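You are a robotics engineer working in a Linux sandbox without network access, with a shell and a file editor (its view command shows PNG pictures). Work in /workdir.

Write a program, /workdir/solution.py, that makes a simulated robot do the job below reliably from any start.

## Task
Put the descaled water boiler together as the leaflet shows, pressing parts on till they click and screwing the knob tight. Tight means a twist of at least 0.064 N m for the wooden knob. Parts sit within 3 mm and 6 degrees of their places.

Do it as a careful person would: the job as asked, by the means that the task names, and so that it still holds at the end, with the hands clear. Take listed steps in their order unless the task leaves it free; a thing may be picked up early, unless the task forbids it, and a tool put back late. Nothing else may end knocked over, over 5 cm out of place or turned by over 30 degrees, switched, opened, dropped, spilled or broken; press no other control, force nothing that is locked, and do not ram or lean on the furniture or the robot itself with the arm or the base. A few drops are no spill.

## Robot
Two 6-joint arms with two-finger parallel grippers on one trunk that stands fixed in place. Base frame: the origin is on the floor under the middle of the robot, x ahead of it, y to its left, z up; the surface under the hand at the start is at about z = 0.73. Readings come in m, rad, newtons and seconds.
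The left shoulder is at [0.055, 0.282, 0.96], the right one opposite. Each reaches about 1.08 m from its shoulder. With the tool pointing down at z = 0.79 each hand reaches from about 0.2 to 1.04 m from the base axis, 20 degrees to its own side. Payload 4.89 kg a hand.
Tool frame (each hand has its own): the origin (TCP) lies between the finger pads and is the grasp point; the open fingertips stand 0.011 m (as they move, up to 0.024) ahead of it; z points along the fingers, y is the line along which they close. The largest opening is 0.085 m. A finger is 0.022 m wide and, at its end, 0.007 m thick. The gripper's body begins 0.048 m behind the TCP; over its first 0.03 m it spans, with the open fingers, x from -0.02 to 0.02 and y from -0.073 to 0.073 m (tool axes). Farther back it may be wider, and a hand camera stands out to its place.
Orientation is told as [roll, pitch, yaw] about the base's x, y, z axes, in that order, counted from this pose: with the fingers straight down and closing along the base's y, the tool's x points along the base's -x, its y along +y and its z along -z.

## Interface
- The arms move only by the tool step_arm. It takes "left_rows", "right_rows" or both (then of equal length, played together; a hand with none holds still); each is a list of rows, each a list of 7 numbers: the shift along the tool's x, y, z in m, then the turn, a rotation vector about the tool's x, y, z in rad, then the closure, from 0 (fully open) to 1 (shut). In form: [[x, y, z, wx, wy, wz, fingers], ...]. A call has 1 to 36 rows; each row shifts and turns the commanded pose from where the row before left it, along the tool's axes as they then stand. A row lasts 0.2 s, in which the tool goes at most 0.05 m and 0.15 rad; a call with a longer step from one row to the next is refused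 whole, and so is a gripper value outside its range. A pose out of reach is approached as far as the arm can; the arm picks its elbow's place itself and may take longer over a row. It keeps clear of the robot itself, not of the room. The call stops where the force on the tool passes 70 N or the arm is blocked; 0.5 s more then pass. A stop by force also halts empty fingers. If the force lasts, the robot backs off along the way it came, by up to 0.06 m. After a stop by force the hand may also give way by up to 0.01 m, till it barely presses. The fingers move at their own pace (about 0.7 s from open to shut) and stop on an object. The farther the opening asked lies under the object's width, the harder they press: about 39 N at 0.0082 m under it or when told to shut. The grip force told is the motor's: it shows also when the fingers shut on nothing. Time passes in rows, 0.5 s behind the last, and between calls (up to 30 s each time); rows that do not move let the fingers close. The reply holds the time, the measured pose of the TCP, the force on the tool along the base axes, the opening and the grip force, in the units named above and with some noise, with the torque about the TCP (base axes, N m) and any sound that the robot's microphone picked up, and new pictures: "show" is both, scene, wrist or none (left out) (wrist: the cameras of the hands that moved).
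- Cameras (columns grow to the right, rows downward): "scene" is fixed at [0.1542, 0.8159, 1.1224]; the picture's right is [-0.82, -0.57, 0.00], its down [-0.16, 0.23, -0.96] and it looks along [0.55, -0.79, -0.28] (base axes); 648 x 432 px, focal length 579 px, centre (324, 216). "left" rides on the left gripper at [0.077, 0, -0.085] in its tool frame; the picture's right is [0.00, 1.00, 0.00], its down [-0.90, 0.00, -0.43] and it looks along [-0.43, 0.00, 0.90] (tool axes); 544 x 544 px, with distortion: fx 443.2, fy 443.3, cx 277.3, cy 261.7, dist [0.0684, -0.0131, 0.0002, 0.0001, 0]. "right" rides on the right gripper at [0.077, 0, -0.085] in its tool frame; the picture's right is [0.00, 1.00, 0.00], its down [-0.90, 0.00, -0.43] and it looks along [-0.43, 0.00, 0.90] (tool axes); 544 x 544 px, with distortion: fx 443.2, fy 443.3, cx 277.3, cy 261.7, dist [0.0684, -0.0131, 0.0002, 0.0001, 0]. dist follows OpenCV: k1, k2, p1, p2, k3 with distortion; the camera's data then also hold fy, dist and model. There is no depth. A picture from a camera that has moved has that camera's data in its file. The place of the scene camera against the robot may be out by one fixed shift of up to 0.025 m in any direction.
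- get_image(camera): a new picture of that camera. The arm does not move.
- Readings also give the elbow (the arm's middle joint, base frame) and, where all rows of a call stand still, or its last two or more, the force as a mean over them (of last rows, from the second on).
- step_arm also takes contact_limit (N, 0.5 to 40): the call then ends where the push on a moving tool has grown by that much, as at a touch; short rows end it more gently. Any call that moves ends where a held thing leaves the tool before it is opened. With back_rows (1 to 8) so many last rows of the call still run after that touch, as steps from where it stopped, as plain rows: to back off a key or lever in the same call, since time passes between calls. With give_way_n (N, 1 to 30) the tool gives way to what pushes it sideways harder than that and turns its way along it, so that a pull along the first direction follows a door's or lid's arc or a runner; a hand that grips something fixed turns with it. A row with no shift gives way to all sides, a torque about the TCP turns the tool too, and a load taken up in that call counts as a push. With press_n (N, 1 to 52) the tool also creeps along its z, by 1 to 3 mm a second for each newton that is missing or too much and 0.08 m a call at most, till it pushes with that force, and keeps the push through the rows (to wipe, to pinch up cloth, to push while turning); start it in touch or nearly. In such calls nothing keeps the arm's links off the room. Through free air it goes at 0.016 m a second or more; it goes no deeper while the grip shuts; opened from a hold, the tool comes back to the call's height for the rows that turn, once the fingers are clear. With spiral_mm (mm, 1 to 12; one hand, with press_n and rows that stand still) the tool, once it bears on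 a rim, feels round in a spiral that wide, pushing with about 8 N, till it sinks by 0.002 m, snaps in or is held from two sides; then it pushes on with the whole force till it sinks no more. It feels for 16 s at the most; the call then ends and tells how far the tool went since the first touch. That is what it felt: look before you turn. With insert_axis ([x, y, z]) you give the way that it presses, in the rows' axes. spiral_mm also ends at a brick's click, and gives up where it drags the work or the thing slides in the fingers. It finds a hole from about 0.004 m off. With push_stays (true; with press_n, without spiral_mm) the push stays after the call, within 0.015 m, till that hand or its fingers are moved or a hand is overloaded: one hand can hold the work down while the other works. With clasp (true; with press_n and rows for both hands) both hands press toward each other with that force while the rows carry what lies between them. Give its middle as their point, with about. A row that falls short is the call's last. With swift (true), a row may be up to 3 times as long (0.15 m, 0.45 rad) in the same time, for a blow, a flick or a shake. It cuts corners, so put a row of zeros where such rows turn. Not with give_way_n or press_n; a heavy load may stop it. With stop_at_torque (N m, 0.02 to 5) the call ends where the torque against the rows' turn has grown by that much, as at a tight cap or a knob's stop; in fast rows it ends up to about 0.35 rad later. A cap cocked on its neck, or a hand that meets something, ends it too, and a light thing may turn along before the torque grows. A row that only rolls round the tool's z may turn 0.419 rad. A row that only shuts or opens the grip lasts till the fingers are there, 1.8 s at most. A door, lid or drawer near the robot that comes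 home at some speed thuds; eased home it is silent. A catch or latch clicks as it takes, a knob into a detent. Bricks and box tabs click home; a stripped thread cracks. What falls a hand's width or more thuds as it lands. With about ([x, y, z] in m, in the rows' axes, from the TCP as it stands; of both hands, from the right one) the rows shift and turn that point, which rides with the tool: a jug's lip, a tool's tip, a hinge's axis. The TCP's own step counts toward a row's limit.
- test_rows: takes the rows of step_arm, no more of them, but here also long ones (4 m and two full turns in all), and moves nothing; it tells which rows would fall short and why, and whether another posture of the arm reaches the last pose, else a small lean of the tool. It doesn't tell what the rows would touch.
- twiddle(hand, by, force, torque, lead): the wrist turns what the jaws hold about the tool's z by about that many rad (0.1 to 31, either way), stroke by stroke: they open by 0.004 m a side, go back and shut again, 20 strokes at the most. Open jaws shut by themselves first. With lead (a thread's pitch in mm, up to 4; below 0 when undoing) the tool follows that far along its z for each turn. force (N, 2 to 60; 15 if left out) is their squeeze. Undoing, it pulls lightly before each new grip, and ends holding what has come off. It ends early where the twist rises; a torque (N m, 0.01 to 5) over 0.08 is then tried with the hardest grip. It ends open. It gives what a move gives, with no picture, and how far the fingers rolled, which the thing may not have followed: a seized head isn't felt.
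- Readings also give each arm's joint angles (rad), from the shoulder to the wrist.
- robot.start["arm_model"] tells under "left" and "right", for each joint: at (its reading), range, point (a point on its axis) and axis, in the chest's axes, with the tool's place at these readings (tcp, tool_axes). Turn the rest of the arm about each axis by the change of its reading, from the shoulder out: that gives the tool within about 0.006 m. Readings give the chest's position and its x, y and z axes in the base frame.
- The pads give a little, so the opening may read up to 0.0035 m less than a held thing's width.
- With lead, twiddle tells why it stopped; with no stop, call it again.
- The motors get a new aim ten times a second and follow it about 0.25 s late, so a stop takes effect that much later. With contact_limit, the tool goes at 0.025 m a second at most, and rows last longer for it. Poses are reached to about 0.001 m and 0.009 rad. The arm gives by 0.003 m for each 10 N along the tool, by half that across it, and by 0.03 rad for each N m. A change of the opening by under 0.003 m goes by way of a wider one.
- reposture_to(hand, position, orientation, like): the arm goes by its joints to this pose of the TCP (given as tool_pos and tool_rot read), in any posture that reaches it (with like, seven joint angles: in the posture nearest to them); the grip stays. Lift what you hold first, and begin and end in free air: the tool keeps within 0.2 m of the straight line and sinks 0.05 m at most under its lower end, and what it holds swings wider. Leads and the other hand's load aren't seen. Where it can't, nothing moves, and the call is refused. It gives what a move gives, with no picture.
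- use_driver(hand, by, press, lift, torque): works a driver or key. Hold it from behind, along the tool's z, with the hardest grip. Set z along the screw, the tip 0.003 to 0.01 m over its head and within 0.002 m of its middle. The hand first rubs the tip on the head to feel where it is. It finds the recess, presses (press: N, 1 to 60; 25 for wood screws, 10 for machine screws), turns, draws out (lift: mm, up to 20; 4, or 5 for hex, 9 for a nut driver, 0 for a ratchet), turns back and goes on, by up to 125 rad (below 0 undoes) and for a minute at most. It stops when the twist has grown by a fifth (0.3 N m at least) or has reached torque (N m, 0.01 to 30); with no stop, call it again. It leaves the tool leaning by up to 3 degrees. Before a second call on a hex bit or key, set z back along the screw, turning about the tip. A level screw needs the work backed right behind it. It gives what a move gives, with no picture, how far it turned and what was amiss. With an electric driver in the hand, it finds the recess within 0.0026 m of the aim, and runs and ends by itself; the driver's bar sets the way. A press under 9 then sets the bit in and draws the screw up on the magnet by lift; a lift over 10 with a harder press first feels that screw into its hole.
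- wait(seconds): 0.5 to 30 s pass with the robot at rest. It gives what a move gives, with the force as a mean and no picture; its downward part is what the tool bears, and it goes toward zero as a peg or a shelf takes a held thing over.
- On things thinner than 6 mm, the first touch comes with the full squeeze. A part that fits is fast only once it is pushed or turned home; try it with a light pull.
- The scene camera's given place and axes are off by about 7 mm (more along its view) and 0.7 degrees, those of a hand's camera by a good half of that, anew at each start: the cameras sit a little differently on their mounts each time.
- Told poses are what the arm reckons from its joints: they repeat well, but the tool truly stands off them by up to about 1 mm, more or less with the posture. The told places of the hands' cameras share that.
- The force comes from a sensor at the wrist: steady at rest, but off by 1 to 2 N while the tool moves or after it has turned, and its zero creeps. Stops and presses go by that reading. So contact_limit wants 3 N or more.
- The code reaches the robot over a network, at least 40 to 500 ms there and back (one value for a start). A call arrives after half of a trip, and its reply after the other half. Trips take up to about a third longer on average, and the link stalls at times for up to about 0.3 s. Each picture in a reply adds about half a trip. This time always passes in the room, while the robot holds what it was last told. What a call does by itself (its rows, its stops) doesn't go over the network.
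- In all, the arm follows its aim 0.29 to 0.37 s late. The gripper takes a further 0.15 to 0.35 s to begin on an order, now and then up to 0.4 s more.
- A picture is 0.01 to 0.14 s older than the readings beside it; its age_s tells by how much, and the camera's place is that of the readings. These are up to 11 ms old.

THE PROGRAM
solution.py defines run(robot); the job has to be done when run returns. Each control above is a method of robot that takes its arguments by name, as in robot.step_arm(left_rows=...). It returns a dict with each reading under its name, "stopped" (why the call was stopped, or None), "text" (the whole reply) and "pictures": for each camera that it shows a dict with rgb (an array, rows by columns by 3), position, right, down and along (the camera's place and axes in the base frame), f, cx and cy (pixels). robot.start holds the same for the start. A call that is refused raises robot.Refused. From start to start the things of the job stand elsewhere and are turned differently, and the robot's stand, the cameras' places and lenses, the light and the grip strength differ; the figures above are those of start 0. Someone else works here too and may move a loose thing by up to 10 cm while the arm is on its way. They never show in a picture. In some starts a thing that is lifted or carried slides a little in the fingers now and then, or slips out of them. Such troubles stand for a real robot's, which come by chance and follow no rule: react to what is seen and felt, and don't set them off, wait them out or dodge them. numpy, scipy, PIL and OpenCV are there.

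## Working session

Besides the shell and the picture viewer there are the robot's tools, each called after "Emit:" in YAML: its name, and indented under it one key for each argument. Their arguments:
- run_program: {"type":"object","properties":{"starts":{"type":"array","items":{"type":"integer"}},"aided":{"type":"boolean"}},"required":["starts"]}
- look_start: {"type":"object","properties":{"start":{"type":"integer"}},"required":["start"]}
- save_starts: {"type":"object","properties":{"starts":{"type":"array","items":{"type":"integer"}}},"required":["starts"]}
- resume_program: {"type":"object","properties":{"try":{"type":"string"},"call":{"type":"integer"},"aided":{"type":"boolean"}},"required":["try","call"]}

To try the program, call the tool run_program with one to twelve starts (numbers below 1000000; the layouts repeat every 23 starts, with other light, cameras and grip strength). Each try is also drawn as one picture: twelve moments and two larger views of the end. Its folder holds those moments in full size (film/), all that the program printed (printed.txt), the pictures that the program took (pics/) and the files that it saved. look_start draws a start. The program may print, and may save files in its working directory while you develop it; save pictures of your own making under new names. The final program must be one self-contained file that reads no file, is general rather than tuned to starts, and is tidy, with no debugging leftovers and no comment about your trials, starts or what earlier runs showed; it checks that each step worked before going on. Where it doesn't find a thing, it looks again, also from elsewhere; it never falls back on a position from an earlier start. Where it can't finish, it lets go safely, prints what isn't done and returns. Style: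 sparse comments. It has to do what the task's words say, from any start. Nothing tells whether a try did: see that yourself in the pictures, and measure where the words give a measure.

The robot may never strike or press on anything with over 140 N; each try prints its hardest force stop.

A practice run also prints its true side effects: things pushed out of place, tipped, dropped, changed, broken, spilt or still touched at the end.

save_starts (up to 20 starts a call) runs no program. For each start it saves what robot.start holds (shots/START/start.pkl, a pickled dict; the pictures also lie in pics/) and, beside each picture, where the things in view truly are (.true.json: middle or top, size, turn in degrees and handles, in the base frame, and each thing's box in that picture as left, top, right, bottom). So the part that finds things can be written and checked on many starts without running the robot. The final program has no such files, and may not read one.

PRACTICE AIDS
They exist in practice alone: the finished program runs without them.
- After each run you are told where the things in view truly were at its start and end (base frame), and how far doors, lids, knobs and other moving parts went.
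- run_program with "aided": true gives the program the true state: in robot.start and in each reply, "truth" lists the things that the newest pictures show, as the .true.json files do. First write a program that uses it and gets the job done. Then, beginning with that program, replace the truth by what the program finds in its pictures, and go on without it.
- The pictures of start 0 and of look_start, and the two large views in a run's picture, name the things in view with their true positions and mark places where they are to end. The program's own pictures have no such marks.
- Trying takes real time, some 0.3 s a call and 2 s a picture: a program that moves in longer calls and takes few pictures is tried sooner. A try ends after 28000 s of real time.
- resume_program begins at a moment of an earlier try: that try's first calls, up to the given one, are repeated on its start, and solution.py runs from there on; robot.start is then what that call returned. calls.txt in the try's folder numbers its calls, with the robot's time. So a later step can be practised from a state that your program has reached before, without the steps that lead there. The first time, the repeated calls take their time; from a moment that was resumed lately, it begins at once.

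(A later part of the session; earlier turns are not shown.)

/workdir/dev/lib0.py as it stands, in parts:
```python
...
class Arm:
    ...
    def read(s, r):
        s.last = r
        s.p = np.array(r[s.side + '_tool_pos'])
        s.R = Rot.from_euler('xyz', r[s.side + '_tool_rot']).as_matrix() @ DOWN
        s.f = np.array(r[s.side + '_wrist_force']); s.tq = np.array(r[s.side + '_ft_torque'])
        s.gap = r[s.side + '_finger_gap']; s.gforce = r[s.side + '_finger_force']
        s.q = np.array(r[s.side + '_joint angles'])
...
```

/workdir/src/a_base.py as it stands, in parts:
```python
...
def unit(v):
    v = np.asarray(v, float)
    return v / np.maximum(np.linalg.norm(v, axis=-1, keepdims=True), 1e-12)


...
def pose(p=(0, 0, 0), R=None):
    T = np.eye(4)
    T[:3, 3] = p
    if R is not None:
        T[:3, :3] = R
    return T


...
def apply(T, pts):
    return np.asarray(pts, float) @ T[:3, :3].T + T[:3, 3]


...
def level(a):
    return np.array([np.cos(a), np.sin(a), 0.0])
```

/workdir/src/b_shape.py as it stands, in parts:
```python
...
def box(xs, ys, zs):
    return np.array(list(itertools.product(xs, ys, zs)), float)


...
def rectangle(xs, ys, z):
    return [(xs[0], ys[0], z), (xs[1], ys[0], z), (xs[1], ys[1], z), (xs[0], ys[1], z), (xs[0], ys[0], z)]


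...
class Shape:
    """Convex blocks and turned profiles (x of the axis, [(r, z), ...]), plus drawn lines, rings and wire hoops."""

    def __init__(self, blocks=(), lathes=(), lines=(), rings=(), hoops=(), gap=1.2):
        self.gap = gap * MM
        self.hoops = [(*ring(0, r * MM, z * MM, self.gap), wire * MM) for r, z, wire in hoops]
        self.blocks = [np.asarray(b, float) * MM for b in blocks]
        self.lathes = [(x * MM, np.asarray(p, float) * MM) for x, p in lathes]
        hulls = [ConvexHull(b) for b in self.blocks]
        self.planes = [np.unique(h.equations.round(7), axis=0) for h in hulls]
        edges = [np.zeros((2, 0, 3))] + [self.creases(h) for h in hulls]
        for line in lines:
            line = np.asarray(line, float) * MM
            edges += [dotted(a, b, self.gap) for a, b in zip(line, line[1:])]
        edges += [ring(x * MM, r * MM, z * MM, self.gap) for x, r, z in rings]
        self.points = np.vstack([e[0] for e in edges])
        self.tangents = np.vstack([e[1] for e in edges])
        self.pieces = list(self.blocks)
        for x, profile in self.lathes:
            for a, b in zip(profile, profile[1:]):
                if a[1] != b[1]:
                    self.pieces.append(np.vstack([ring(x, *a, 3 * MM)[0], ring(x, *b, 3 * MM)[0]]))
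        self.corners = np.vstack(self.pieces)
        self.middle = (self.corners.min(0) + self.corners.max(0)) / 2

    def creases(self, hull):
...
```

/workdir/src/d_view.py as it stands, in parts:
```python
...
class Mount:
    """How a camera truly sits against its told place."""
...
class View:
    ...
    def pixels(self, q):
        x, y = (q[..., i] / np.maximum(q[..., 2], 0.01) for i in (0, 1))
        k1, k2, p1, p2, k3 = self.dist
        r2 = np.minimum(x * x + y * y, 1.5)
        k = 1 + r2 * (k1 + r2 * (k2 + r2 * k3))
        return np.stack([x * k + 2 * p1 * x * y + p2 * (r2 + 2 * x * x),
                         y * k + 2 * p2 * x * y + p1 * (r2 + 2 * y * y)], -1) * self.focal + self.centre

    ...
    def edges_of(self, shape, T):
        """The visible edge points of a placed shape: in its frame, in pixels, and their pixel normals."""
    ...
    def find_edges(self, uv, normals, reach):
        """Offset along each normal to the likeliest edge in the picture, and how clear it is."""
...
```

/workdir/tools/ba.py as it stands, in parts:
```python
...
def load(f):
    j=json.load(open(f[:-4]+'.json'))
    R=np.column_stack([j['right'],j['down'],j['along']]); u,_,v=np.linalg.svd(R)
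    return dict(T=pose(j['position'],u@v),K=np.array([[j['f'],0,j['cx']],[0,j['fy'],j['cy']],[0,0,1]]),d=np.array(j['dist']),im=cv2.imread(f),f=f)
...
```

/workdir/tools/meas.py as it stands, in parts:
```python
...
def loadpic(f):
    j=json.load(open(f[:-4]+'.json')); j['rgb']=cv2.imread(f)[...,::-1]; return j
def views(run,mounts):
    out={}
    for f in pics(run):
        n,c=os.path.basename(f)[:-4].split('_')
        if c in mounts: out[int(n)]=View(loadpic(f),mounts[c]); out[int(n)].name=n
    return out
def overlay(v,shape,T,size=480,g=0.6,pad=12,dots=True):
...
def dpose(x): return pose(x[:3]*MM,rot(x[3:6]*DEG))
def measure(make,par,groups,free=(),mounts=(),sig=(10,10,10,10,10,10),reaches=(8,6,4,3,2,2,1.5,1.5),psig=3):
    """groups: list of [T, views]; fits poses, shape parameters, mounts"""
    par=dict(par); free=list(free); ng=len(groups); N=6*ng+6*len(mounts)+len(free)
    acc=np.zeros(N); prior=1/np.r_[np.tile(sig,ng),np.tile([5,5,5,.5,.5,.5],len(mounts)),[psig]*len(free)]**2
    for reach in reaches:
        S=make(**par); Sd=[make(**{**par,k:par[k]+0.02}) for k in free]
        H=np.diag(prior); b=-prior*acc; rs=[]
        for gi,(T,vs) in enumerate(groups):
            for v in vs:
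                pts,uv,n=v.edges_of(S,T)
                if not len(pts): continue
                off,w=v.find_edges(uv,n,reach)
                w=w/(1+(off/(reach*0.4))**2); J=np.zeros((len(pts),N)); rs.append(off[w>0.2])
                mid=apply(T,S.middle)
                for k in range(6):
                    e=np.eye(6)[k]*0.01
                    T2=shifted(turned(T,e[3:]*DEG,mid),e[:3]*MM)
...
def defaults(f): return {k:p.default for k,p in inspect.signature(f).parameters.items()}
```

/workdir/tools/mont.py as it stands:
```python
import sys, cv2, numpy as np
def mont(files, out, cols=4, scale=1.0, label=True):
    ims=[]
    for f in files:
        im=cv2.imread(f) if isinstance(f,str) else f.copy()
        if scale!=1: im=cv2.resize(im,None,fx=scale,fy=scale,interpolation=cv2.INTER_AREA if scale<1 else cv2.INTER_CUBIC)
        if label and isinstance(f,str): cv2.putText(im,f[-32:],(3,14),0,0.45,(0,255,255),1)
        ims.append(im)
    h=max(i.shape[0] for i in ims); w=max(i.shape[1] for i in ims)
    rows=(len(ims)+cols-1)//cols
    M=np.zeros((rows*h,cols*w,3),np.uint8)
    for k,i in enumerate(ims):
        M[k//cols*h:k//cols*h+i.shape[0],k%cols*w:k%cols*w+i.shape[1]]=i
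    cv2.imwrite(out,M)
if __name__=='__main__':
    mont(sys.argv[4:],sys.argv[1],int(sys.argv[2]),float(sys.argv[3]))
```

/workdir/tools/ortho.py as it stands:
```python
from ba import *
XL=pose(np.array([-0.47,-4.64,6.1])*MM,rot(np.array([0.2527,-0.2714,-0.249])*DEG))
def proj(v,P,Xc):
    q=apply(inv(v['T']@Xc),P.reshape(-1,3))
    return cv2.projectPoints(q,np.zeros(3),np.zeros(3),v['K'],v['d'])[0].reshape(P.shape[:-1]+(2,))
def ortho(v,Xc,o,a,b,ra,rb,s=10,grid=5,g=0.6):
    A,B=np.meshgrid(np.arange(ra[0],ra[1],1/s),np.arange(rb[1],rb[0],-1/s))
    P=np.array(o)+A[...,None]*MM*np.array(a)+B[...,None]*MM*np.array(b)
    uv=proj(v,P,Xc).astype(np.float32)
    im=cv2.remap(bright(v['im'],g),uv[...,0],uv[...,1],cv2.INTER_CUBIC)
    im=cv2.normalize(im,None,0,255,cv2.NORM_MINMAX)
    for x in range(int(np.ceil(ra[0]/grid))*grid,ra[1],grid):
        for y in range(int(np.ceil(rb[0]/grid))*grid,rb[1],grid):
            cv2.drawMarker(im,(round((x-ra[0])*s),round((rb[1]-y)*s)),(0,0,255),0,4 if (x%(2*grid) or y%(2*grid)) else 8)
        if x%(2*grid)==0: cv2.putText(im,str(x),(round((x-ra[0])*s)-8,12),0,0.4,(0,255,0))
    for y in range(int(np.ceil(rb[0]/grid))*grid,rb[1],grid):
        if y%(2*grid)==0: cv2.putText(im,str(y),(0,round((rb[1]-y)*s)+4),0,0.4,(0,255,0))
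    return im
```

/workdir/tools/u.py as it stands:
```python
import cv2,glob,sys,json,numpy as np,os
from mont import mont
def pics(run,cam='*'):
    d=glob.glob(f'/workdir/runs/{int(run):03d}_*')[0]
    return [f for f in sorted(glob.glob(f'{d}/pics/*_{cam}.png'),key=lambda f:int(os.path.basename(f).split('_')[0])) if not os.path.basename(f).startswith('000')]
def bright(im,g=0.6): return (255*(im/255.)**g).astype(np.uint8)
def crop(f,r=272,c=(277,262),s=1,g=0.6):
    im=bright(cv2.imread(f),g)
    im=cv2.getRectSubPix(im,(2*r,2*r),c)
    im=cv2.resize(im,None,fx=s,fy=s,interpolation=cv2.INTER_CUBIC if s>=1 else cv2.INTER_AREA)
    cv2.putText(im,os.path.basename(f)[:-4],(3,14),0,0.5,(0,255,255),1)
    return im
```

Emit:
run_program:
  starts: [0]
  aided: true

```text
start 0: the program ran to its end; ended at 84 s after 54 calls; force stops 0; side effects: none; picture: runs/005_start0/film.png
truly, at the start (base frame, m): water boiler body middle [0.633, 0.011, 0.8], turned -88.0 degrees; scale filter middle [0.487, 0.128, 0.742], turned 81.0 degrees; steam tube middle [0.522, 0.21, 0.789], turned -91.0 degrees; water boiler handle middle [0.577, -0.187, 0.75], turned -91.0 degrees; switch cover middle [0.617, -0.373, 0.747], turned 101.0 degrees; lamp lens middle [0.693, -0.347, 0.748], turned -142.0 degrees; water boiler lid middle [0.689, 0.342, 0.756], turned -67.0 degrees; wooden knob middle [0.57, 0.35, 0.749], turned -152.0 degrees; boiler handle board middle [0.591, -0.239, 0.738], turned -91.0 degrees; boiler lid board middle [0.594, 0.298, 0.744], turned -91.0 degrees; water boiler leaflet middle [0.996, 0.241, 0.863], turned -91.0 degrees; kettle lid middle [0.99, -0.306, 0.924], turned to -0.0 degrees (shut 0.0, open 82.0); cup middle [0.864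, -0.117, 0.767], turned -86.0 degrees; silver sachet middle [0.837, 0.048, 0.733]; saucer middle [0.863, -0.1, 0.741], turned -90.0 degrees
truly, at the end (base frame, m): water boiler body middle [0.665, 0.077, 0.8], turned -88.0 degrees; scale filter middle [0.487, 0.128, 0.742], turned 81.0 degrees; steam tube middle [0.522, 0.21, 0.789], turned -91.0 degrees; water boiler handle middle [0.577, -0.187, 0.75], turned -91.0 degrees; switch cover middle [0.617, -0.373, 0.747], turned 101.0 degrees; lamp lens middle [0.693, -0.347, 0.748], turned -142.0 degrees; water boiler lid middle [0.689, 0.342, 0.756], turned -67.0 degrees; wooden knob middle [0.57, 0.35, 0.749], turned -152.0 degrees; boiler handle board middle [0.591, -0.239, 0.738], turned -91.0 degrees; boiler lid board middle [0.594, 0.298, 0.744], turned -91.0 degrees; silver sachet middle [0.837, 0.048, 0.733]; cup middle [0.864, -0.117, 0.767], turned -86.0 degrees; saucer middle [0.863, -0.1, 0.741], turned -90.0 degrees
truly, parts that move: kettle lid turns from 0 (shut) to 82 (open) degrees: -0 at the start, -0 to -0 on the way, -0 at the end; kettle switch turns from 0 (shut) to 14 (open) degrees: 0 at the start, 0 to 0 on the way, 0 at the end
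0.  2.9] f [-1.7  0.9  7. ] tq [-0.08  0.04  0.01] gap 0.0 28.3 None {}
still p [0.7609 0.1497 0.7543] err [0.  0.  2.9] f [-1.7  1.1  7.2] tq [-0.1   0.04  0.01] gap 0.0 28.5 None {}
still p [0.7609 0.1497 0.7543] err [0.  0.  2.9] f [-1.5  0.9  7.2] tq [-0.08  0.06  0.01] gap 0.0 28.4 None {}
press p [0.7609 0.1497 0.7543] err [0.  0.  2.9] f [-5.7  2.1 19.7] tq [-0.06  0.14 -0.01] gap 0.0 28.4 None {}
   >> ['time_s: 55.5'] ['stopped', 'text', 'time_s', "left joints allow a turn about the tool's z of", 'truth', 'pictures']
still p [0.7609 0.1497 0.7543] err [0.  0.  2.9] f [-5.7  1.8 19.4] tq [0.   0.13 0.01] gap 0.0 28.2 None {}
up p [0.7605 0.1499 0.9444] err [-0.4  0.2 -9.9] f [-0.2  0.5 -1.8] tq [-0.06 -0.04 -0.02] gap 0.0 28.5 None {}
free p [0.5816 0.0125 0.9299] err [0.  0.1 0. ] f [-4.9 -9.1  7.9] tq [ 1.22 -0.75 -0.05] gap 0.03 0.0 None {}
down p [0.5811 0.0119 0.8702] err [ 0.1 -0.1  0.2] f [-0.3  0.1  0.6] tq [-0.01 -0.07  0.02] gap 0.03 0.1 None {}
   >> ['time_s: 69.4'] ['stopped', 'text', 'time_s', "left joints allow a turn about the tool's z of", 'truth', 'pictures']
grip p [0.5811 0.012  0.8702] err [0.1 0.  0.2] f [-0.7  0.1 -0.2] tq [-0.01 -0.12  0.  ] gap 0.0 31.3 None {}
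   >> ['time_s: 70.9'] ['stopped', 'text', 'time_s', "left joints allow a turn about the tool's z of", 'truth', 'pictures']
cam in tool [ 0.0769  0.0018 -0.0834] [-0.4291  0.0009  0.9033] gap 0.0
lift p [0.581  0.0121 0.8894] err [ 0.   0.1 -0.6] f [-0.6  0.3 -1.1] tq [-0.03 -0.1  -0.01] gap 0.0 31.6 None {}
   >> ['time_s: 73.8'] ['stopped', 'text', 'time_s', "left joints allow a turn about the tool's z of", 'truth', 'pictures']
cam in tool [ 0.0769  0.002  -0.0836] [-0.4289  0.0007  0.9033] gap 0.0
{'name': 'water boiler body', 'centre': [0.665, 0.077, 0.8], 'size': [0.161, 0.128, 0.14], 'yaw': -88.0, 'tilt': 0, 'foot_top_z': [0.73, 0.87]}
turn p [0.5361 0.0559 0.8897] err [-0.4    -0.2673 -0.3   ] f [ 1.3  3.4 -3.2] tq [-0.44  0.2   0.03] gap 0.0 30.8 None {}
   >> ['time_s: 78.2'] ['stopped', 'text', 'time_s', "left joints allow a turn about the tool's z of", 'truth', 'pictures']
{'name': 'water boiler body', 'centre': [0.665, 0.077, 0.8], 'size': [0.161, 0.128, 0.14], 'yaw': -88.0, 'tilt': 0, 'foot_top_z': [0.73, 0.87]}
set p [0.5361 0.0563 0.8692] err [-0.4     0.1327 -0.8   ] f [ 0.5  4.2 -2.8] tq [-0.58  0.08  0.03] gap 0.0 31.7 None {}
   >> ['time_s: 81.0'] ['stopped', 'text', 'time_s', "left joints allow a turn about the tool's z of", 'truth', 'pictures']
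```

```bash
cd /workdir; cut -c1-330 runs/005*/printed.txt | head -36; ls runs/005*; cd tools; python3 - <<'E'
from u import *
fs=pics(5,'left')
mont([crop(f,272,(272,272),s=0.8,g=0.5) for f in [fs[i] for i in (0,2,3,4,5,6,7,11)]],'../v/a.png',4)
E
```

```text
   >> ['time_s: 2.6'] ['stopped', 'text', 'time_s', "left joints allow a turn about the tool's z of", 'truth', 'pictures']
cam in tool [ 0.0785  0.0002 -0.0834] [-0.4294 -0.0006  0.9032] gap 0.0852
   >> ['time_s: 4.3'] ['stopped', 'text', 'time_s', "left joints allow a turn about the tool's z of", 'truth', 'pictures']
cam in tool [ 0.0785  0.0002 -0.0834] [-0.4295 -0.0007  0.9031] gap 0.0605
   >> ['time_s: 5.8'] ['stopped', 'text', 'time_s', "left joints allow a turn about the tool's z of", 'truth', 'pictures']
cam in tool [ 0.0785  0.0002 -0.0834] [-0.4295 -0.0006  0.9031] gap 0.0404
   >> ['time_s: 7.5'] ['stopped', 'text', 'time_s', "left joints allow a turn about the tool's z of", 'truth', 'pictures']
cam in tool [ 0.0785  0.0002 -0.0834] [-0.4295 -0.0007  0.9031] gap 0.0204
   >> ['time_s: 9.1'] ['stopped', 'text', 'time_s', "left joints allow a turn about the tool's z of", 'truth', 'pictures']
cam in tool [ 0.0785  0.0002 -0.0834] [-0.4295 -0.0006  0.9031] gap 0.0
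cam in tool [ 0.0779 -0.0016 -0.0837] [-0.4314  0.0006  0.9021] gap 0.0
cam in tool [ 0.0773 -0.0012 -0.0834] [-0.4315  0.0006  0.9021] gap 0.0
cam in tool [ 0.0773 -0.0012 -0.0834] [-0.4314  0.0006  0.9022] gap 0.0
cam in tool [ 0.0772 -0.0012 -0.0833] [-0.4315  0.0006  0.9021] gap 0.0
 p [0.7613 0.1496 0.7707] err [ 1.3 -0.4  0.7] f [ 2.3  3.9 -3.4] tq [-0.52  0.35  0.03] gap 0.0 28.1 None {}
cam in tool [ 0.0778 -0.0017 -0.0826] [-0.4312 -0.0001  0.9022] gap 0.0
STOP stopped in row 10 (left hand): the force on the tool changed by as much as was asked; the commanded pose now lies on the row's line, as far along as the tool got
touch p [0.7609 0.1497 0.7544] err [0. 0. 0.] f [-0.5  0.9  1.4] tq [-0.11 -0.04  0.  ] gap 0.0 28.6 stopped in row 10 (left hand): the force on the tool changed by as much as was asked; the commanded pose now lies on the row's line, as far along as the tool got {}
   >> ['time_s: 43.4', "stopped in row 10 (left hand): the force on the tool changed by as much as was asked; the commanded pose now lies on the row's line, as far along as the tool got"] ['stopped', 'text', 'time_s', "left joints allow a turn about the tool's z of", 'stopped in row 10 (left hand)', 'truth', 'pictures']
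still p [0.7609 0.1497 0.7544] err [0. 0. 0.] f [0.1 0.7 0.4] tq [-0.09  0.02  0.  ] gap 0.0 28.4 None {}
   >> ['time_s: 44.7'] ['stopped', 'text', 'time_s', "left joints allow a turn about the tool's z of", 'truth', 'pictures']
still p [0.7609 0.1497 0.7544] err [0. 0. 0.] f [-0.1  0.3  0.8] tq [-0.05  0.01  0.01] gap 0.0 28.5 None {}
   >> ['time_s: 46.0'] ['stopped', 'text', 'time_s', "left joints allow a turn about the tool's z of", 'truth', 'pictures']
1mm p [0.7609 0.1497 0.7544] err [0. 0. 1.] f [-0.5  0.6  3.2] tq [-0.08 -0.02  0.  ] gap 0.0 28.7 None {}
1mm p [0.7609 0.1497 0.7543] err [0.  0.  1.9] f [-1.2  0.7  4.9] tq [-0.07  0.    0.01] gap 0.0 28.2 None {}
1mm p [0.7609 0.1497 0.7543] err [0.  0.  2.9] f [-1.7  0.9  7. ] tq [-0.08  0.04  0.01] gap 0.0 28.3 None {}
still p [0.7609 0.1497 0.7543] err [0.  0.  2.9] f [-1.7  1.1  7.2] tq [-0.1   0.04  0.01] gap 0.0 28.5 None {}
still p [0.7609 0.1497 0.7543] err [0.  0.  2.9] f [-1.5  0.9  7.2] tq [-0.08  0.06  0.01] gap 0.0 28.4 None {}
press p [0.7609 0.1497 0.7543] err [0.  0.  2.9] f [-5.7  2.1 19.7] tq [-0.06  0.14 -0.01] gap 0.0 28.4 None {}
   >> ['time_s: 55.5'] ['stopped', 'text', 'time_s', "left joints allow a turn about the tool's z of", 'truth', 'pictures']
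still p [0.7609 0.1497 0.7543] err [0.  0.  2.9] f [-5.7  1.8 19.4] tq [0.   0.13 0.01] gap 0.0 28.2 None {}
up p [0.7605 0.1499 0.9444] err [-0.4  0.2 -9.9] f [-0.2  0.5 -1.8] tq [-0.06 -0.04 -0.02] gap 0.0 28.5 None {}
free p [0.5816 0.0125 0.9299] err [0.  0.1 0. ] f [-4.9 -9.1  7.9] tq [ 1.22 -0.75 -0.05] gap 0.03 0.0 None {}
down p [0.5811 0.0119 0.8702] err [ 0.1 -0.1  0.2] f [-0.3  0.1  0.6] tq [-0.01 -0.07  0.02] gap 0.03 0.1 None {}
   >> ['time_s: 69.4'] ['stopped', 'text', 'time_s', "left joints allow a turn about the tool's z of", 'truth', 'pictures']
grip p [0.5811 0.012  0.8702] err [0.1 0.  0.2] f [-0.7  0.1 -0.2] tq [-0.01 -0.12  0.  ] gap 0.0 31.3 None {}
calls.txt
film
film.png
log.pkl
pics
printed.txt
solution.py
```

View /workdir/v/a.png

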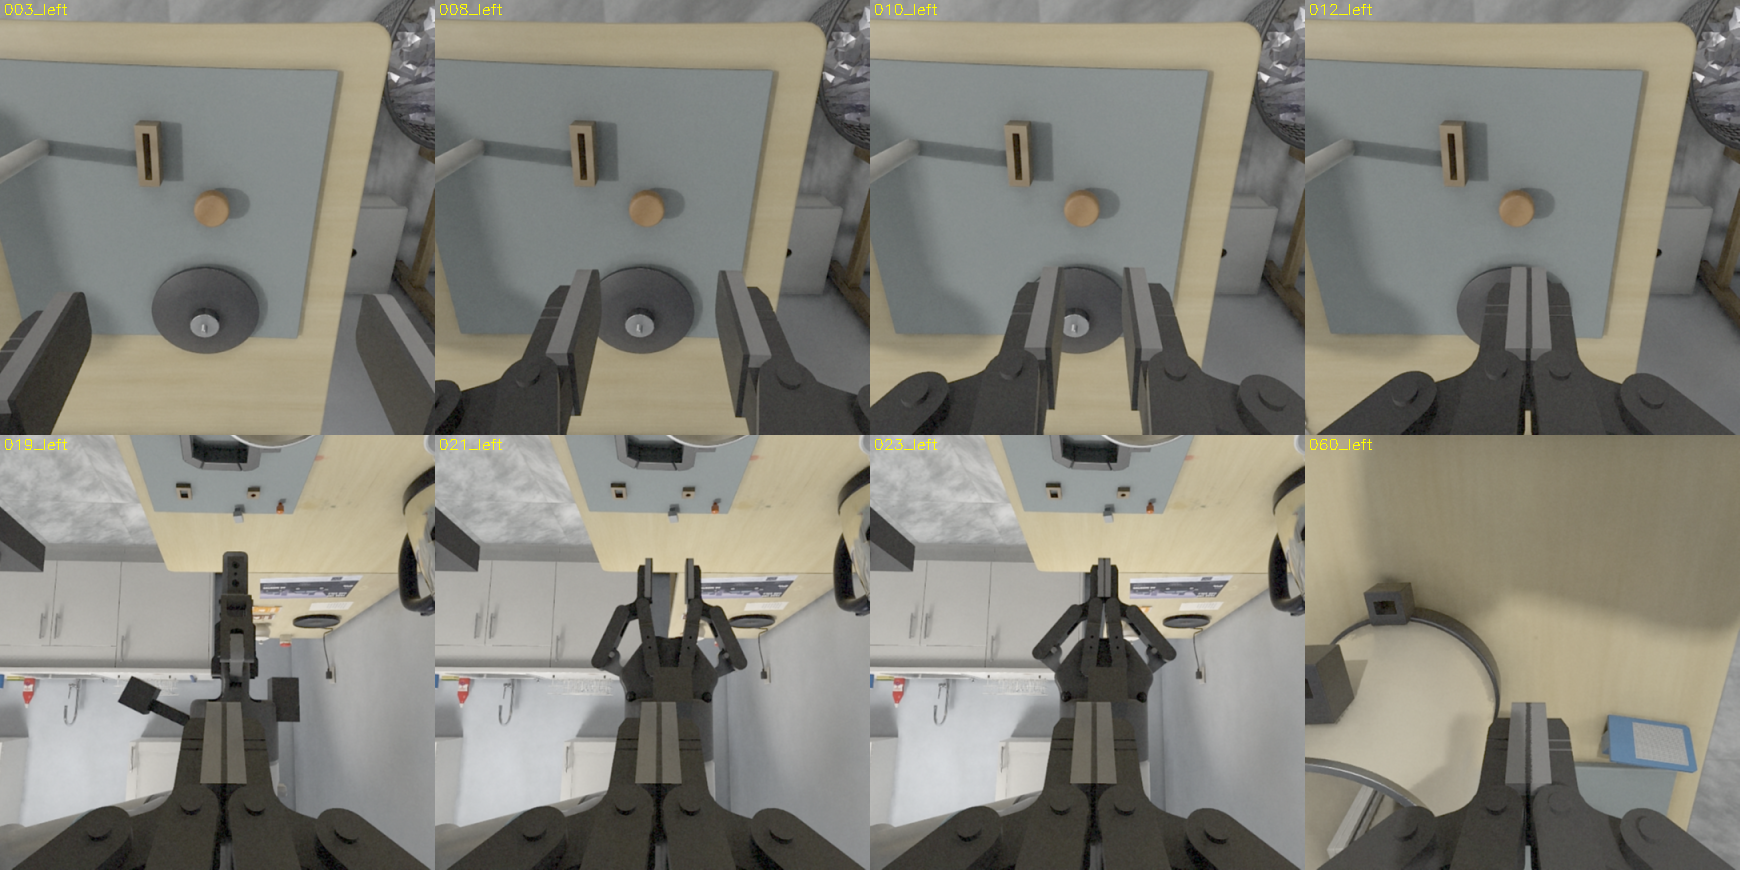

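```bash
cd /workdir/tools; cat > m_hand.py <<'E'
from ortho import *
import pickle
log=pickle.load(open(glob.glob('../runs/005*/log.pkl')[0],'rb'))
fs=pics(5,'left')
ims=[]
for i,ax in ((5,0),(6,1),(8,1)):
    v=load(fs[i]); l=log[i]
    ims.append(ortho(v,XL,l['op']+[-0.0018,0,-0.0016],l['oR'][:,ax],l['oR'][:,2],(-80,110) if ax==0 else (-85,85),(-140,35),s=3.6,grid=10,g=0.45))
mont(ims,'../v/a.png',3)
E
python3 m_hand.py
cat > m_pad.py <<'E'
from meas import *
import pickle
log=pickle.load(open(glob.glob('../runs/005*/log.pkl')[0],'rb'))
M={'left':Mount()}
M['left'].offset=dpose(np.array([-0.47,-4.64,6.1,0.2527,-0.2714,-0.249]))
V=list(views(5,M).values())
a=np.arcsin(0.43)
CAM=pose([0.077,0,-0.085],np.column_stack([Y,[-np.cos(a),0,-np.sin(a)],[-np.sin(a),0,np.cos(a)]]))
def tip(g): return 24.3-56.94+np.sqrt(57.15**2-(g/2-4.9)**2)
def pads(g,w=11,t=6.5,dz=0,l=37.5):
    return Shape([box((-w,w),(s*g/2,s*(g/2+t)),(tip(g)+dz-l,tip(g)+dz)) for s in (-1,1)])
ims=[]
for v,l in list(zip(V,log))[:5]:
    v.told=CAM
    if l['gap']>0.05 and l['gap']<0.07: continue
    ims.append(overlay(v,pads(l['gap']/MM),np.eye(4),size=500,g=0.45))
mont(ims,'../v/b.png',4)
E
python3 m_pad.py
```

```text
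(no output)
```

View /workdir/v/a.png

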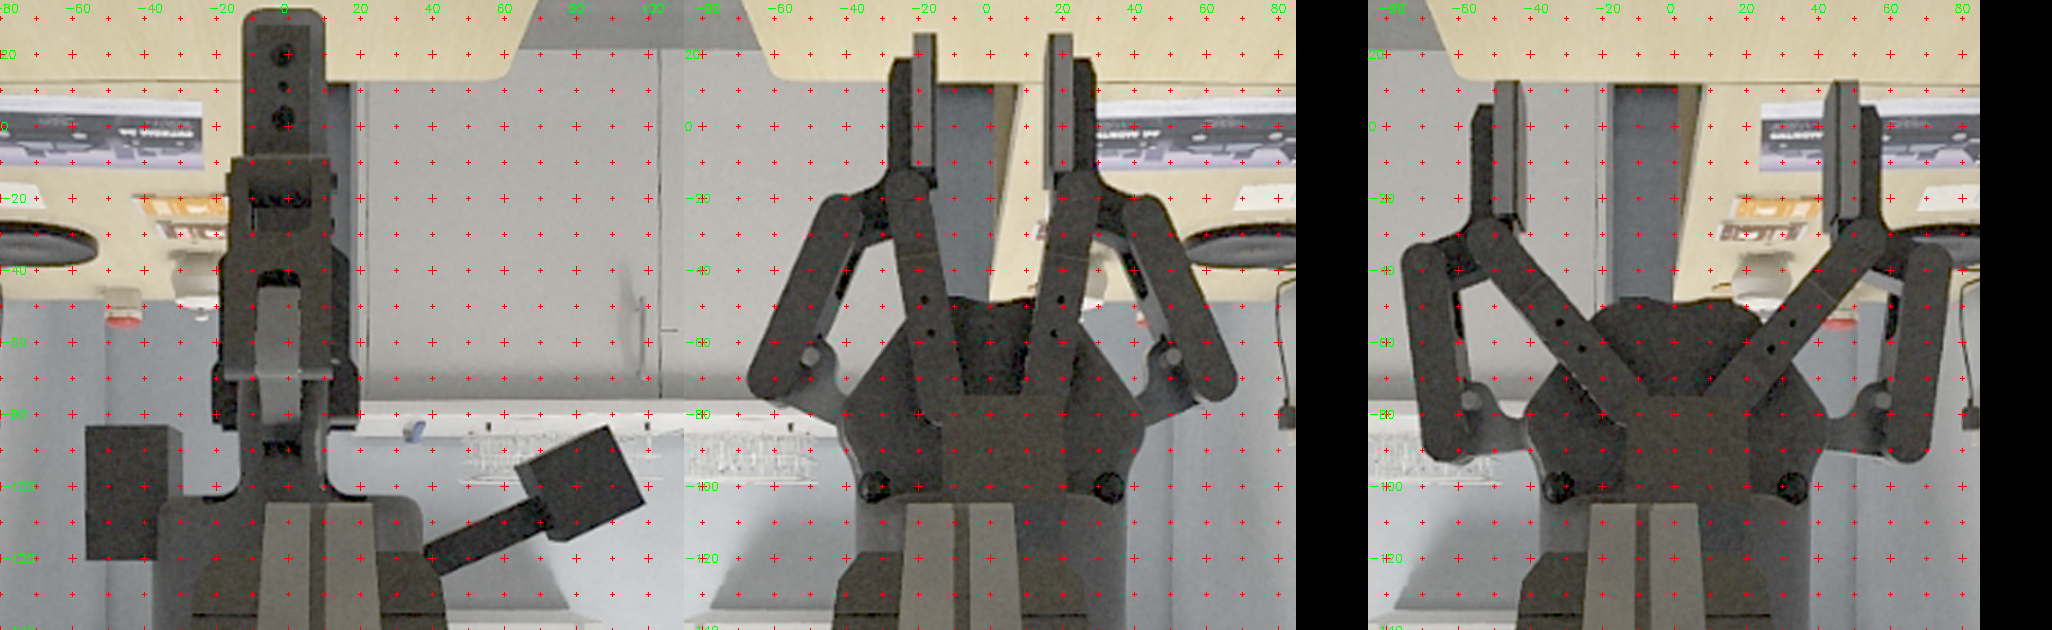

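View /workdir/v/b.png

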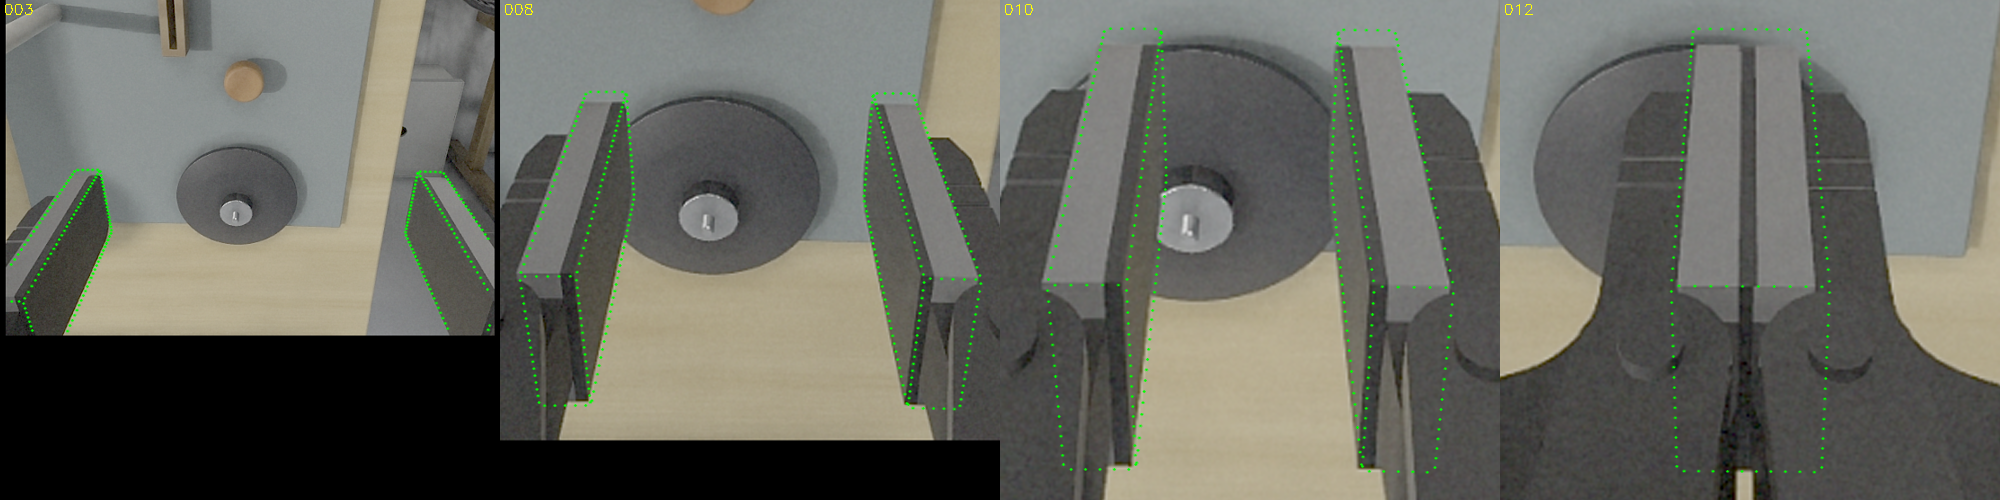

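```bash
cd /workdir; python3 - <<'E'
s=open('src/b_shape.py').read()
s=s.replace("hoops=(), gap=1.2):","hoops=(), plain=(), gap=1.2):")
s=s.replace("for b in blocks]","for b in (*blocks, *plain)]")
s=s.replace("[self.creases(h) for h in hulls]","[self.creases(h) for h in hulls[:len(blocks)]]")
open('src/b_shape.py','w').write(s)
E
cd tools; cat > m_pad.py <<'E'
from meas import *
import pickle
a=np.arcsin(0.43)
CAM=pose([0.077,0,-0.085],np.column_stack([Y,[-np.cos(a),0,-np.sin(a)],[-np.sin(a),0,np.cos(a)]]))
def tip(g,L=57.15,c=4.9): return 24.3-np.sqrt(L*L-c*c)+np.sqrt(L*L-(g/2-c)**2)
def pads(g,w=11,t=6.5,dz=0,l=37.5,r=1.3,dg=0,ch=1.1):
    z=tip(g)+dz; lines=[];plain=[]
    for s in (-1,1):
        y0,y1,y2=s*(g/2+dg),s*(g/2+dg+r),s*(g/2+dg+t)
        lines+=[[(w,y,z-l),(w,y,z-4)] for y in (y1,y2)]+[[(w,y1,z-l),(w,y2,z-l)],[(w-4,y0,z),(4-w,y0,z)],[(-w,y0,z-4),(-w,y0,z-l)],[(w-ch,y0,z-ch),(w-ch,y2,z-ch)]]
        plain.append(box((-w,w),(y0,y2),(z-l,z-4)))
    return Shape(lines=lines,plain=plain,gap=0.9)
if __name__=='__main__':
    log=pickle.load(open(glob.glob('../runs/005*/log.pkl')[0],'rb'))
    M={'left':Mount()}
    M['left'].offset=dpose(np.array([-0.47,-4.64,6.1,0.2527,-0.2714,-0.249]))
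    V=list(views(5,M).values())
    for v,l in list(zip(V,log))[:6]:
        v.told=CAM
        measure(pads,{**defaults(pads),'g':l['gap']/MM},[[np.eye(4),[v]]],free=['w','t','dz','l','r','dg','ch'],sig=(1,1,.001,.001,.001,.5),reaches=(4,3,2,2,1.5),psig=1)
    for st in (0,1,2,3):
      for h in ('left','right'):
        m=Mount(); v=View(loadpic(f'../shots/{st}/pics/000_{h}.png'),m); v.told=CAM
        measure(pads,{**defaults(pads),'g':85.2},[[np.eye(4),[v]]],sig=[.001]*6,mounts=[m],reaches=(30,20,15,10,6,4,3,2,2,1.5))
E
python3 m_pad.py | grep -v "pose \[ *-\?0\. *-\?0\. *-\?0\. *\]"
```

```text
rms 0.16649379332773484 w=10.92(0.34) t=6.58(0.48) dz=0.46(0.67) l=37.36(0.60) r=1.51(0.43) dg=-0.05(0.33) ch=1.39(0.37)
  pose [ 0.0004 -0.0003  0.    ] mid [ 0.0004 -0.0003 -0.0099] [-0.    0.    0.13]
rms 0.13902125900125517 w=10.93(0.36) t=6.60(0.38) dz=0.28(0.72) l=37.35(0.67) r=1.52(0.32) dg=-0.08(0.23) ch=1.38(0.40)
  pose [ 0.0003 -0.0004  0.    ] mid [ 0.0003 -0.0004 -0.0018] [-0.   -0.    0.17]
rms 0.1180475347361904 w=10.89(0.38) t=6.62(0.29) dz=0.19(0.75) l=37.40(0.72) r=1.54(0.24) dg=-0.00(0.16) ch=1.33(0.42)
  pose [ 0.0002 -0.0004  0.    ] mid [ 0.0002 -0.0004  0.0019] [-0.   -0.    0.12]
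rms 0.1903914178152424 w=10.70(0.47) t=6.67(0.20) dz=0.21(0.77) l=37.44(0.76) r=1.57(0.15) dg=-0.01(0.09) ch=1.36(0.44)
  pose [ 0.0002 -0.0004  0.    ] mid [ 0.0002 -0.0004  0.0038] [-0.  -0.   0.1]
rms 0.41740663273116224 w=10.94(0.85) t=6.17(0.58) dz=0.01(0.86) l=37.42(0.78) r=1.20(0.58) dg=-0.43(0.58) ch=1.27(0.45)
  pose [-0.0001 -0.0003  0.    ] mid [-0.0001 -0.0003  0.0036] [-0.   -0.    0.14]
rms 0.34939621464048953 w=10.95(0.85) t=6.14(0.58) dz=0.00(0.86) l=37.46(0.78) r=1.22(0.58) dg=-0.44(0.58) ch=1.20(0.45)
  pose [-0.     -0.0003  0.    ] mid [-0.     -0.0003  0.0036] [-0.   -0.    0.15]
rms 0.2444295057668783 
  mount [-0.082  -3.6456  5.8002] [ 0.4813 -0.2987 -0.314 ]
rms 0.40917517491221655 
  mount [0.3624 1.8803 1.5912] [ 1.7301 -1.4981 -0.0841]
rms 0.24209045854120348 
  mount [-0.0278  0.6124 -2.4459] [ 0.0031  0.3064 -0.2995]
rms 0.45487622498658165 
  mount [ 0.3806 -0.7638 -7.7462] [ 0.6444 -0.109   0.2194]
rms 0.29521709607297525 
  mount [0.811  5.9089 1.2456] [0.3305 0.1306 0.1034]
rms 0.3063814064362605 
  mount [ 2.1002 -3.6981  5.4421] [0.1794 0.0191 0.4078]
rms 0.2658879615282526 
  mount [-0.3795  1.2932  1.5896] [0.3427 0.3545 0.1924]
rms 0.2326934925869502 
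  mount [ 1.6832 -1.4349  4.5846] [0.4118 0.2768 0.3044]
```

```bash
cd /workdir/tools; python3 - <<'E'
s=open('meas.py').read()
s=s.replace("psig=3):","psig=3,fixed=()):")
s=s.replace('''        for gi,(T,vs) in enumerate(groups):
''','''        for S0,T,v in fixed:
            pts,uv,n=v.edges_of(S0,T); off,w=v.find_edges(uv,n,reach); w=w/(1+(off/(reach*0.4))**2); J=np.zeros((len(pts),N))
            for k in range(6):
                for mi,m in enumerate(mounts):
                    if v.mount is m: J[:,6*ng+6*mi+k]=((v.pixels(apply(inv(v.T@dpose(np.eye(6)[k]*0.01))@T,pts))-uv)*n).sum(1)/0.01
            H+=J.T@(J*w[:,None]); b+=J.T@(w*off)
        for gi,(T,vs) in enumerate(groups):
''')
open('meas.py','w').write(s)
s=open('m_pad.py').read()
s=s.replace("w=11,t=6.5,dz=0,l=37.5,r=1.3,dg=0,ch=1.1","w=11,t=6.6,dz=0.2,l=37.4,r=1.55,dg=-0.05,ch=1.38")
open('m_pad.py','w').write(s)
E
cat > m_b2.py <<'E'
from m_body import *
from m_pad import pads,CAM
P=pads(85.2)
def body2(R=51,zo=138,rho=2.25,uz=121.5,uh=17,ux=81.3,w=10.7,h0=67.3,h1=76.3,hw=6.25,lz=30,lh=21,lx=81.3,rb=63.5,zb=22,rz=107.5,rl=50,r0=-47.4,r1=-33.8,ry0=13.8,ry1=22.3,sp=-78.5,sz=139,sy=20.7,rw=61,rt=54,px=30,pz=35,pr=2.6,g0=-41.2,g1=-37,gy=18.4):
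    blocks=[box((54,ux),(-w,w),(uz-uh,uz)),box((61,lx),(-w,w),(lz-lh,lz)),box((r0,r1),(ry0,ry1),(rz-rl,rz)),box((r0,r1),(-ry0,-ry1),(rz-rl,rz))]
    lines=[rectangle((h0,h1),(-hw,hw),uz),rectangle((h0,h1),(-hw,hw),lz),[(-49,sy,sz),(sp,0,sz),(-49,-sy,sz)]]
    lines+=[[(g0,s*ry0,rz-rl),(g0,s*ry0,rz-2)] for s in (-1,1)]+[[(g1,s*ry0,rz-2),(g1,s*ry0,rz-rl)] for s in (-1,1)]
    return Shape(blocks,[(0,[(0,12),(rb,12),(rb,zb),(rw,zb),(rt,zo-10),(rt-2,zo-9),(R,zo-10),(59,zb+2),(0,zb+2)])],lines,[(0,rw+.05,zb),(px,pr,pz)],[(R,zo,rho)])
ids=(3,6,8,10,13,15,18,20,22,28,30,32,35,37,46)
fx=[(P,V[i].told@inv(CAM),V[i]) for i in V]
par=defaults(body2); par.update(g0=-42.8,g1=-38.3)
G=[[pose([0.6317,0.0119,0.729],rot(-88.2*DEG*Z)),[V[i] for i in ids if V[i].mount is M[h]]] for h in M]
measure(body2,par,G,sig=(5,5,2,.05,.05,3),mounts=[M['left'],M['right']],reaches=(15,10,6,4,3),fixed=fx)
par=measure(body2,par,G,free=[k for k in par if k!='zo'],sig=(5,5,2,.05,.05,3),mounts=[M['left'],M['right']],reaches=(3,3,2,2,2,1.5,1.5),fixed=fx)
G=[[g[0],[v]] for g in G for v in g[1]]
import io,contextlib
f=io.StringIO()
with contextlib.redirect_stdout(f): par=measure(body2,par,G,free=[k for k in par if k!='zo'],sig=(.1,.1,.1,.05,.05,.05),reaches=(2,2,1.5,1.5))
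print(f.getvalue().split('\n')[0])
E
python3 m_b2.py
```

```text
rms 0.8760683404980578 
  pose [0.6318 0.0116 0.7301] mid [0.6319 0.0029 0.7991] [  0.08  -0.16 -88.34]
  pose [0.6324 0.0131 0.7296] mid [0.6327 0.004  0.7986] [ -0.05   0.14 -88.37]
  mount [-0.1148 -4.3676  6.2259] [ 0.2183 -0.307  -0.3527]
  mount [-3.0563 -2.5584  2.5939] [-0.0575 -0.0526 -0.0372]
rms 0.5103614965066865 R=51.36(0.01) rho=2.29(0.01) uz=121.72(0.05) uh=17.38(0.08) ux=81.67(0.04) w=10.68(0.02) h0=67.69(0.05) h1=76.51(0.04) hw=6.38(0.04) lz=29.63(0.07) lh=21.12(0.16) lx=81.81(0.06) rb=63.55(0.06) zb=22.64(0.11) rz=107.59(0.07) rl=49.95(0.18) r0=-47.76(0.05) r1=-34.07(0.04) ry0=13.87(0.02) ry1=22.47(0.02) sp=-79.10(0.07) sz=139.15(0.06) sy=21.48(0.05) rw=61.19(0.03) rt=55.62(0.06) px=30.01(0.13) pz=35.24(0.50) pr=2.61(0.07) g0=-41.30(0.08) g1=-37.24(0.06) gy=18.40(3.00)
  pose [0.6317 0.0115 0.7293] mid [0.6319 0.0026 0.7981] [  0.03  -0.17 -88.34]
  pose [0.6324 0.0133 0.7294] mid [0.6327 0.0041 0.7982] [ -0.07   0.02 -88.4 ]
  mount [-0.1039 -4.0916  6.008 ] [ 0.361  -0.3135 -0.3537]
  mount [-3.0319 -2.5461  2.5551] [-0.0434 -0.0639 -0.0359]
rms 0.46955148391719514 R=51.37(0.01) rho=2.31(0.01) uz=121.66(0.04) uh=17.33(0.08) ux=81.68(0.03) w=10.69(0.02) h0=67.59(0.05) h1=76.54(0.04) hw=6.39(0.04) lz=29.66(0.08) lh=21.14(0.15) lx=81.81(0.06) rb=63.53(0.06) zb=22.51(0.10) rz=107.54(0.07) rl=49.86(0.18) r0=-47.78(0.05) r1=-34.10(0.04) ry0=13.89(0.02) ry1=22.47(0.02) sp=-79.12(0.07) sz=139.10(0.06) sy=21.49(0.05) rw=61.14(0.03) rt=55.93(0.06) px=30.04(0.13) pz=35.17(0.50) pr=2.61(0.07) g0=-41.27(0.07) g1=-37.26(0.06) gy=18.40(3.00)
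```

```bash
cd /workdir/tools; python3 - <<'E'
from ortho import *
XL=pose(np.array([-0.1,-4.15,6.05])*MM,rot(np.array([0.33,-0.31,-0.35])*DEG))
XR=pose(np.array([-3.03,-2.55,2.56])*MM,rot(np.array([-0.04,-0.06,-0.04])*DEG))
V={os.path.basename(f)[:3]:load(f) for f in pics(4)}
def side(k,Xc,o,ra,rb,s):
    e=(V[k]['T']@Xc)[:3,3]-o; a=unit(np.cross(Z,e))
    return ortho(V[k],Xc,np.array(o),a,Z,ra,rb,s=s,g=0.5)
ims=[ortho(V['041'],XR,np.array([0.577,-0.186,0.7615]),level(-91*DEG),level(-1*DEG),(-50,50),(-70,70),s=6,g=0.5)]
mont([side('073',XL,[0.688,0.3425,0.737],(-60,60),(-15,45),7),side('081',XL,[0.569,0.3505,0.737],(-20,20),(-5,30),12),
side('052',XR,[0.6165,-0.372,0.7375],(-20,20),(-5,25),14),side('061',XR,[0.6925,-0.346,0.7375],(-15,15),(-5,25),14)],'../v/b.png',2)
cv2.imwrite('../v/a.png',np.hstack([ims[0],cv2.imread('../v/b.png')[:840]]))
E
```

```text
(no output)
```

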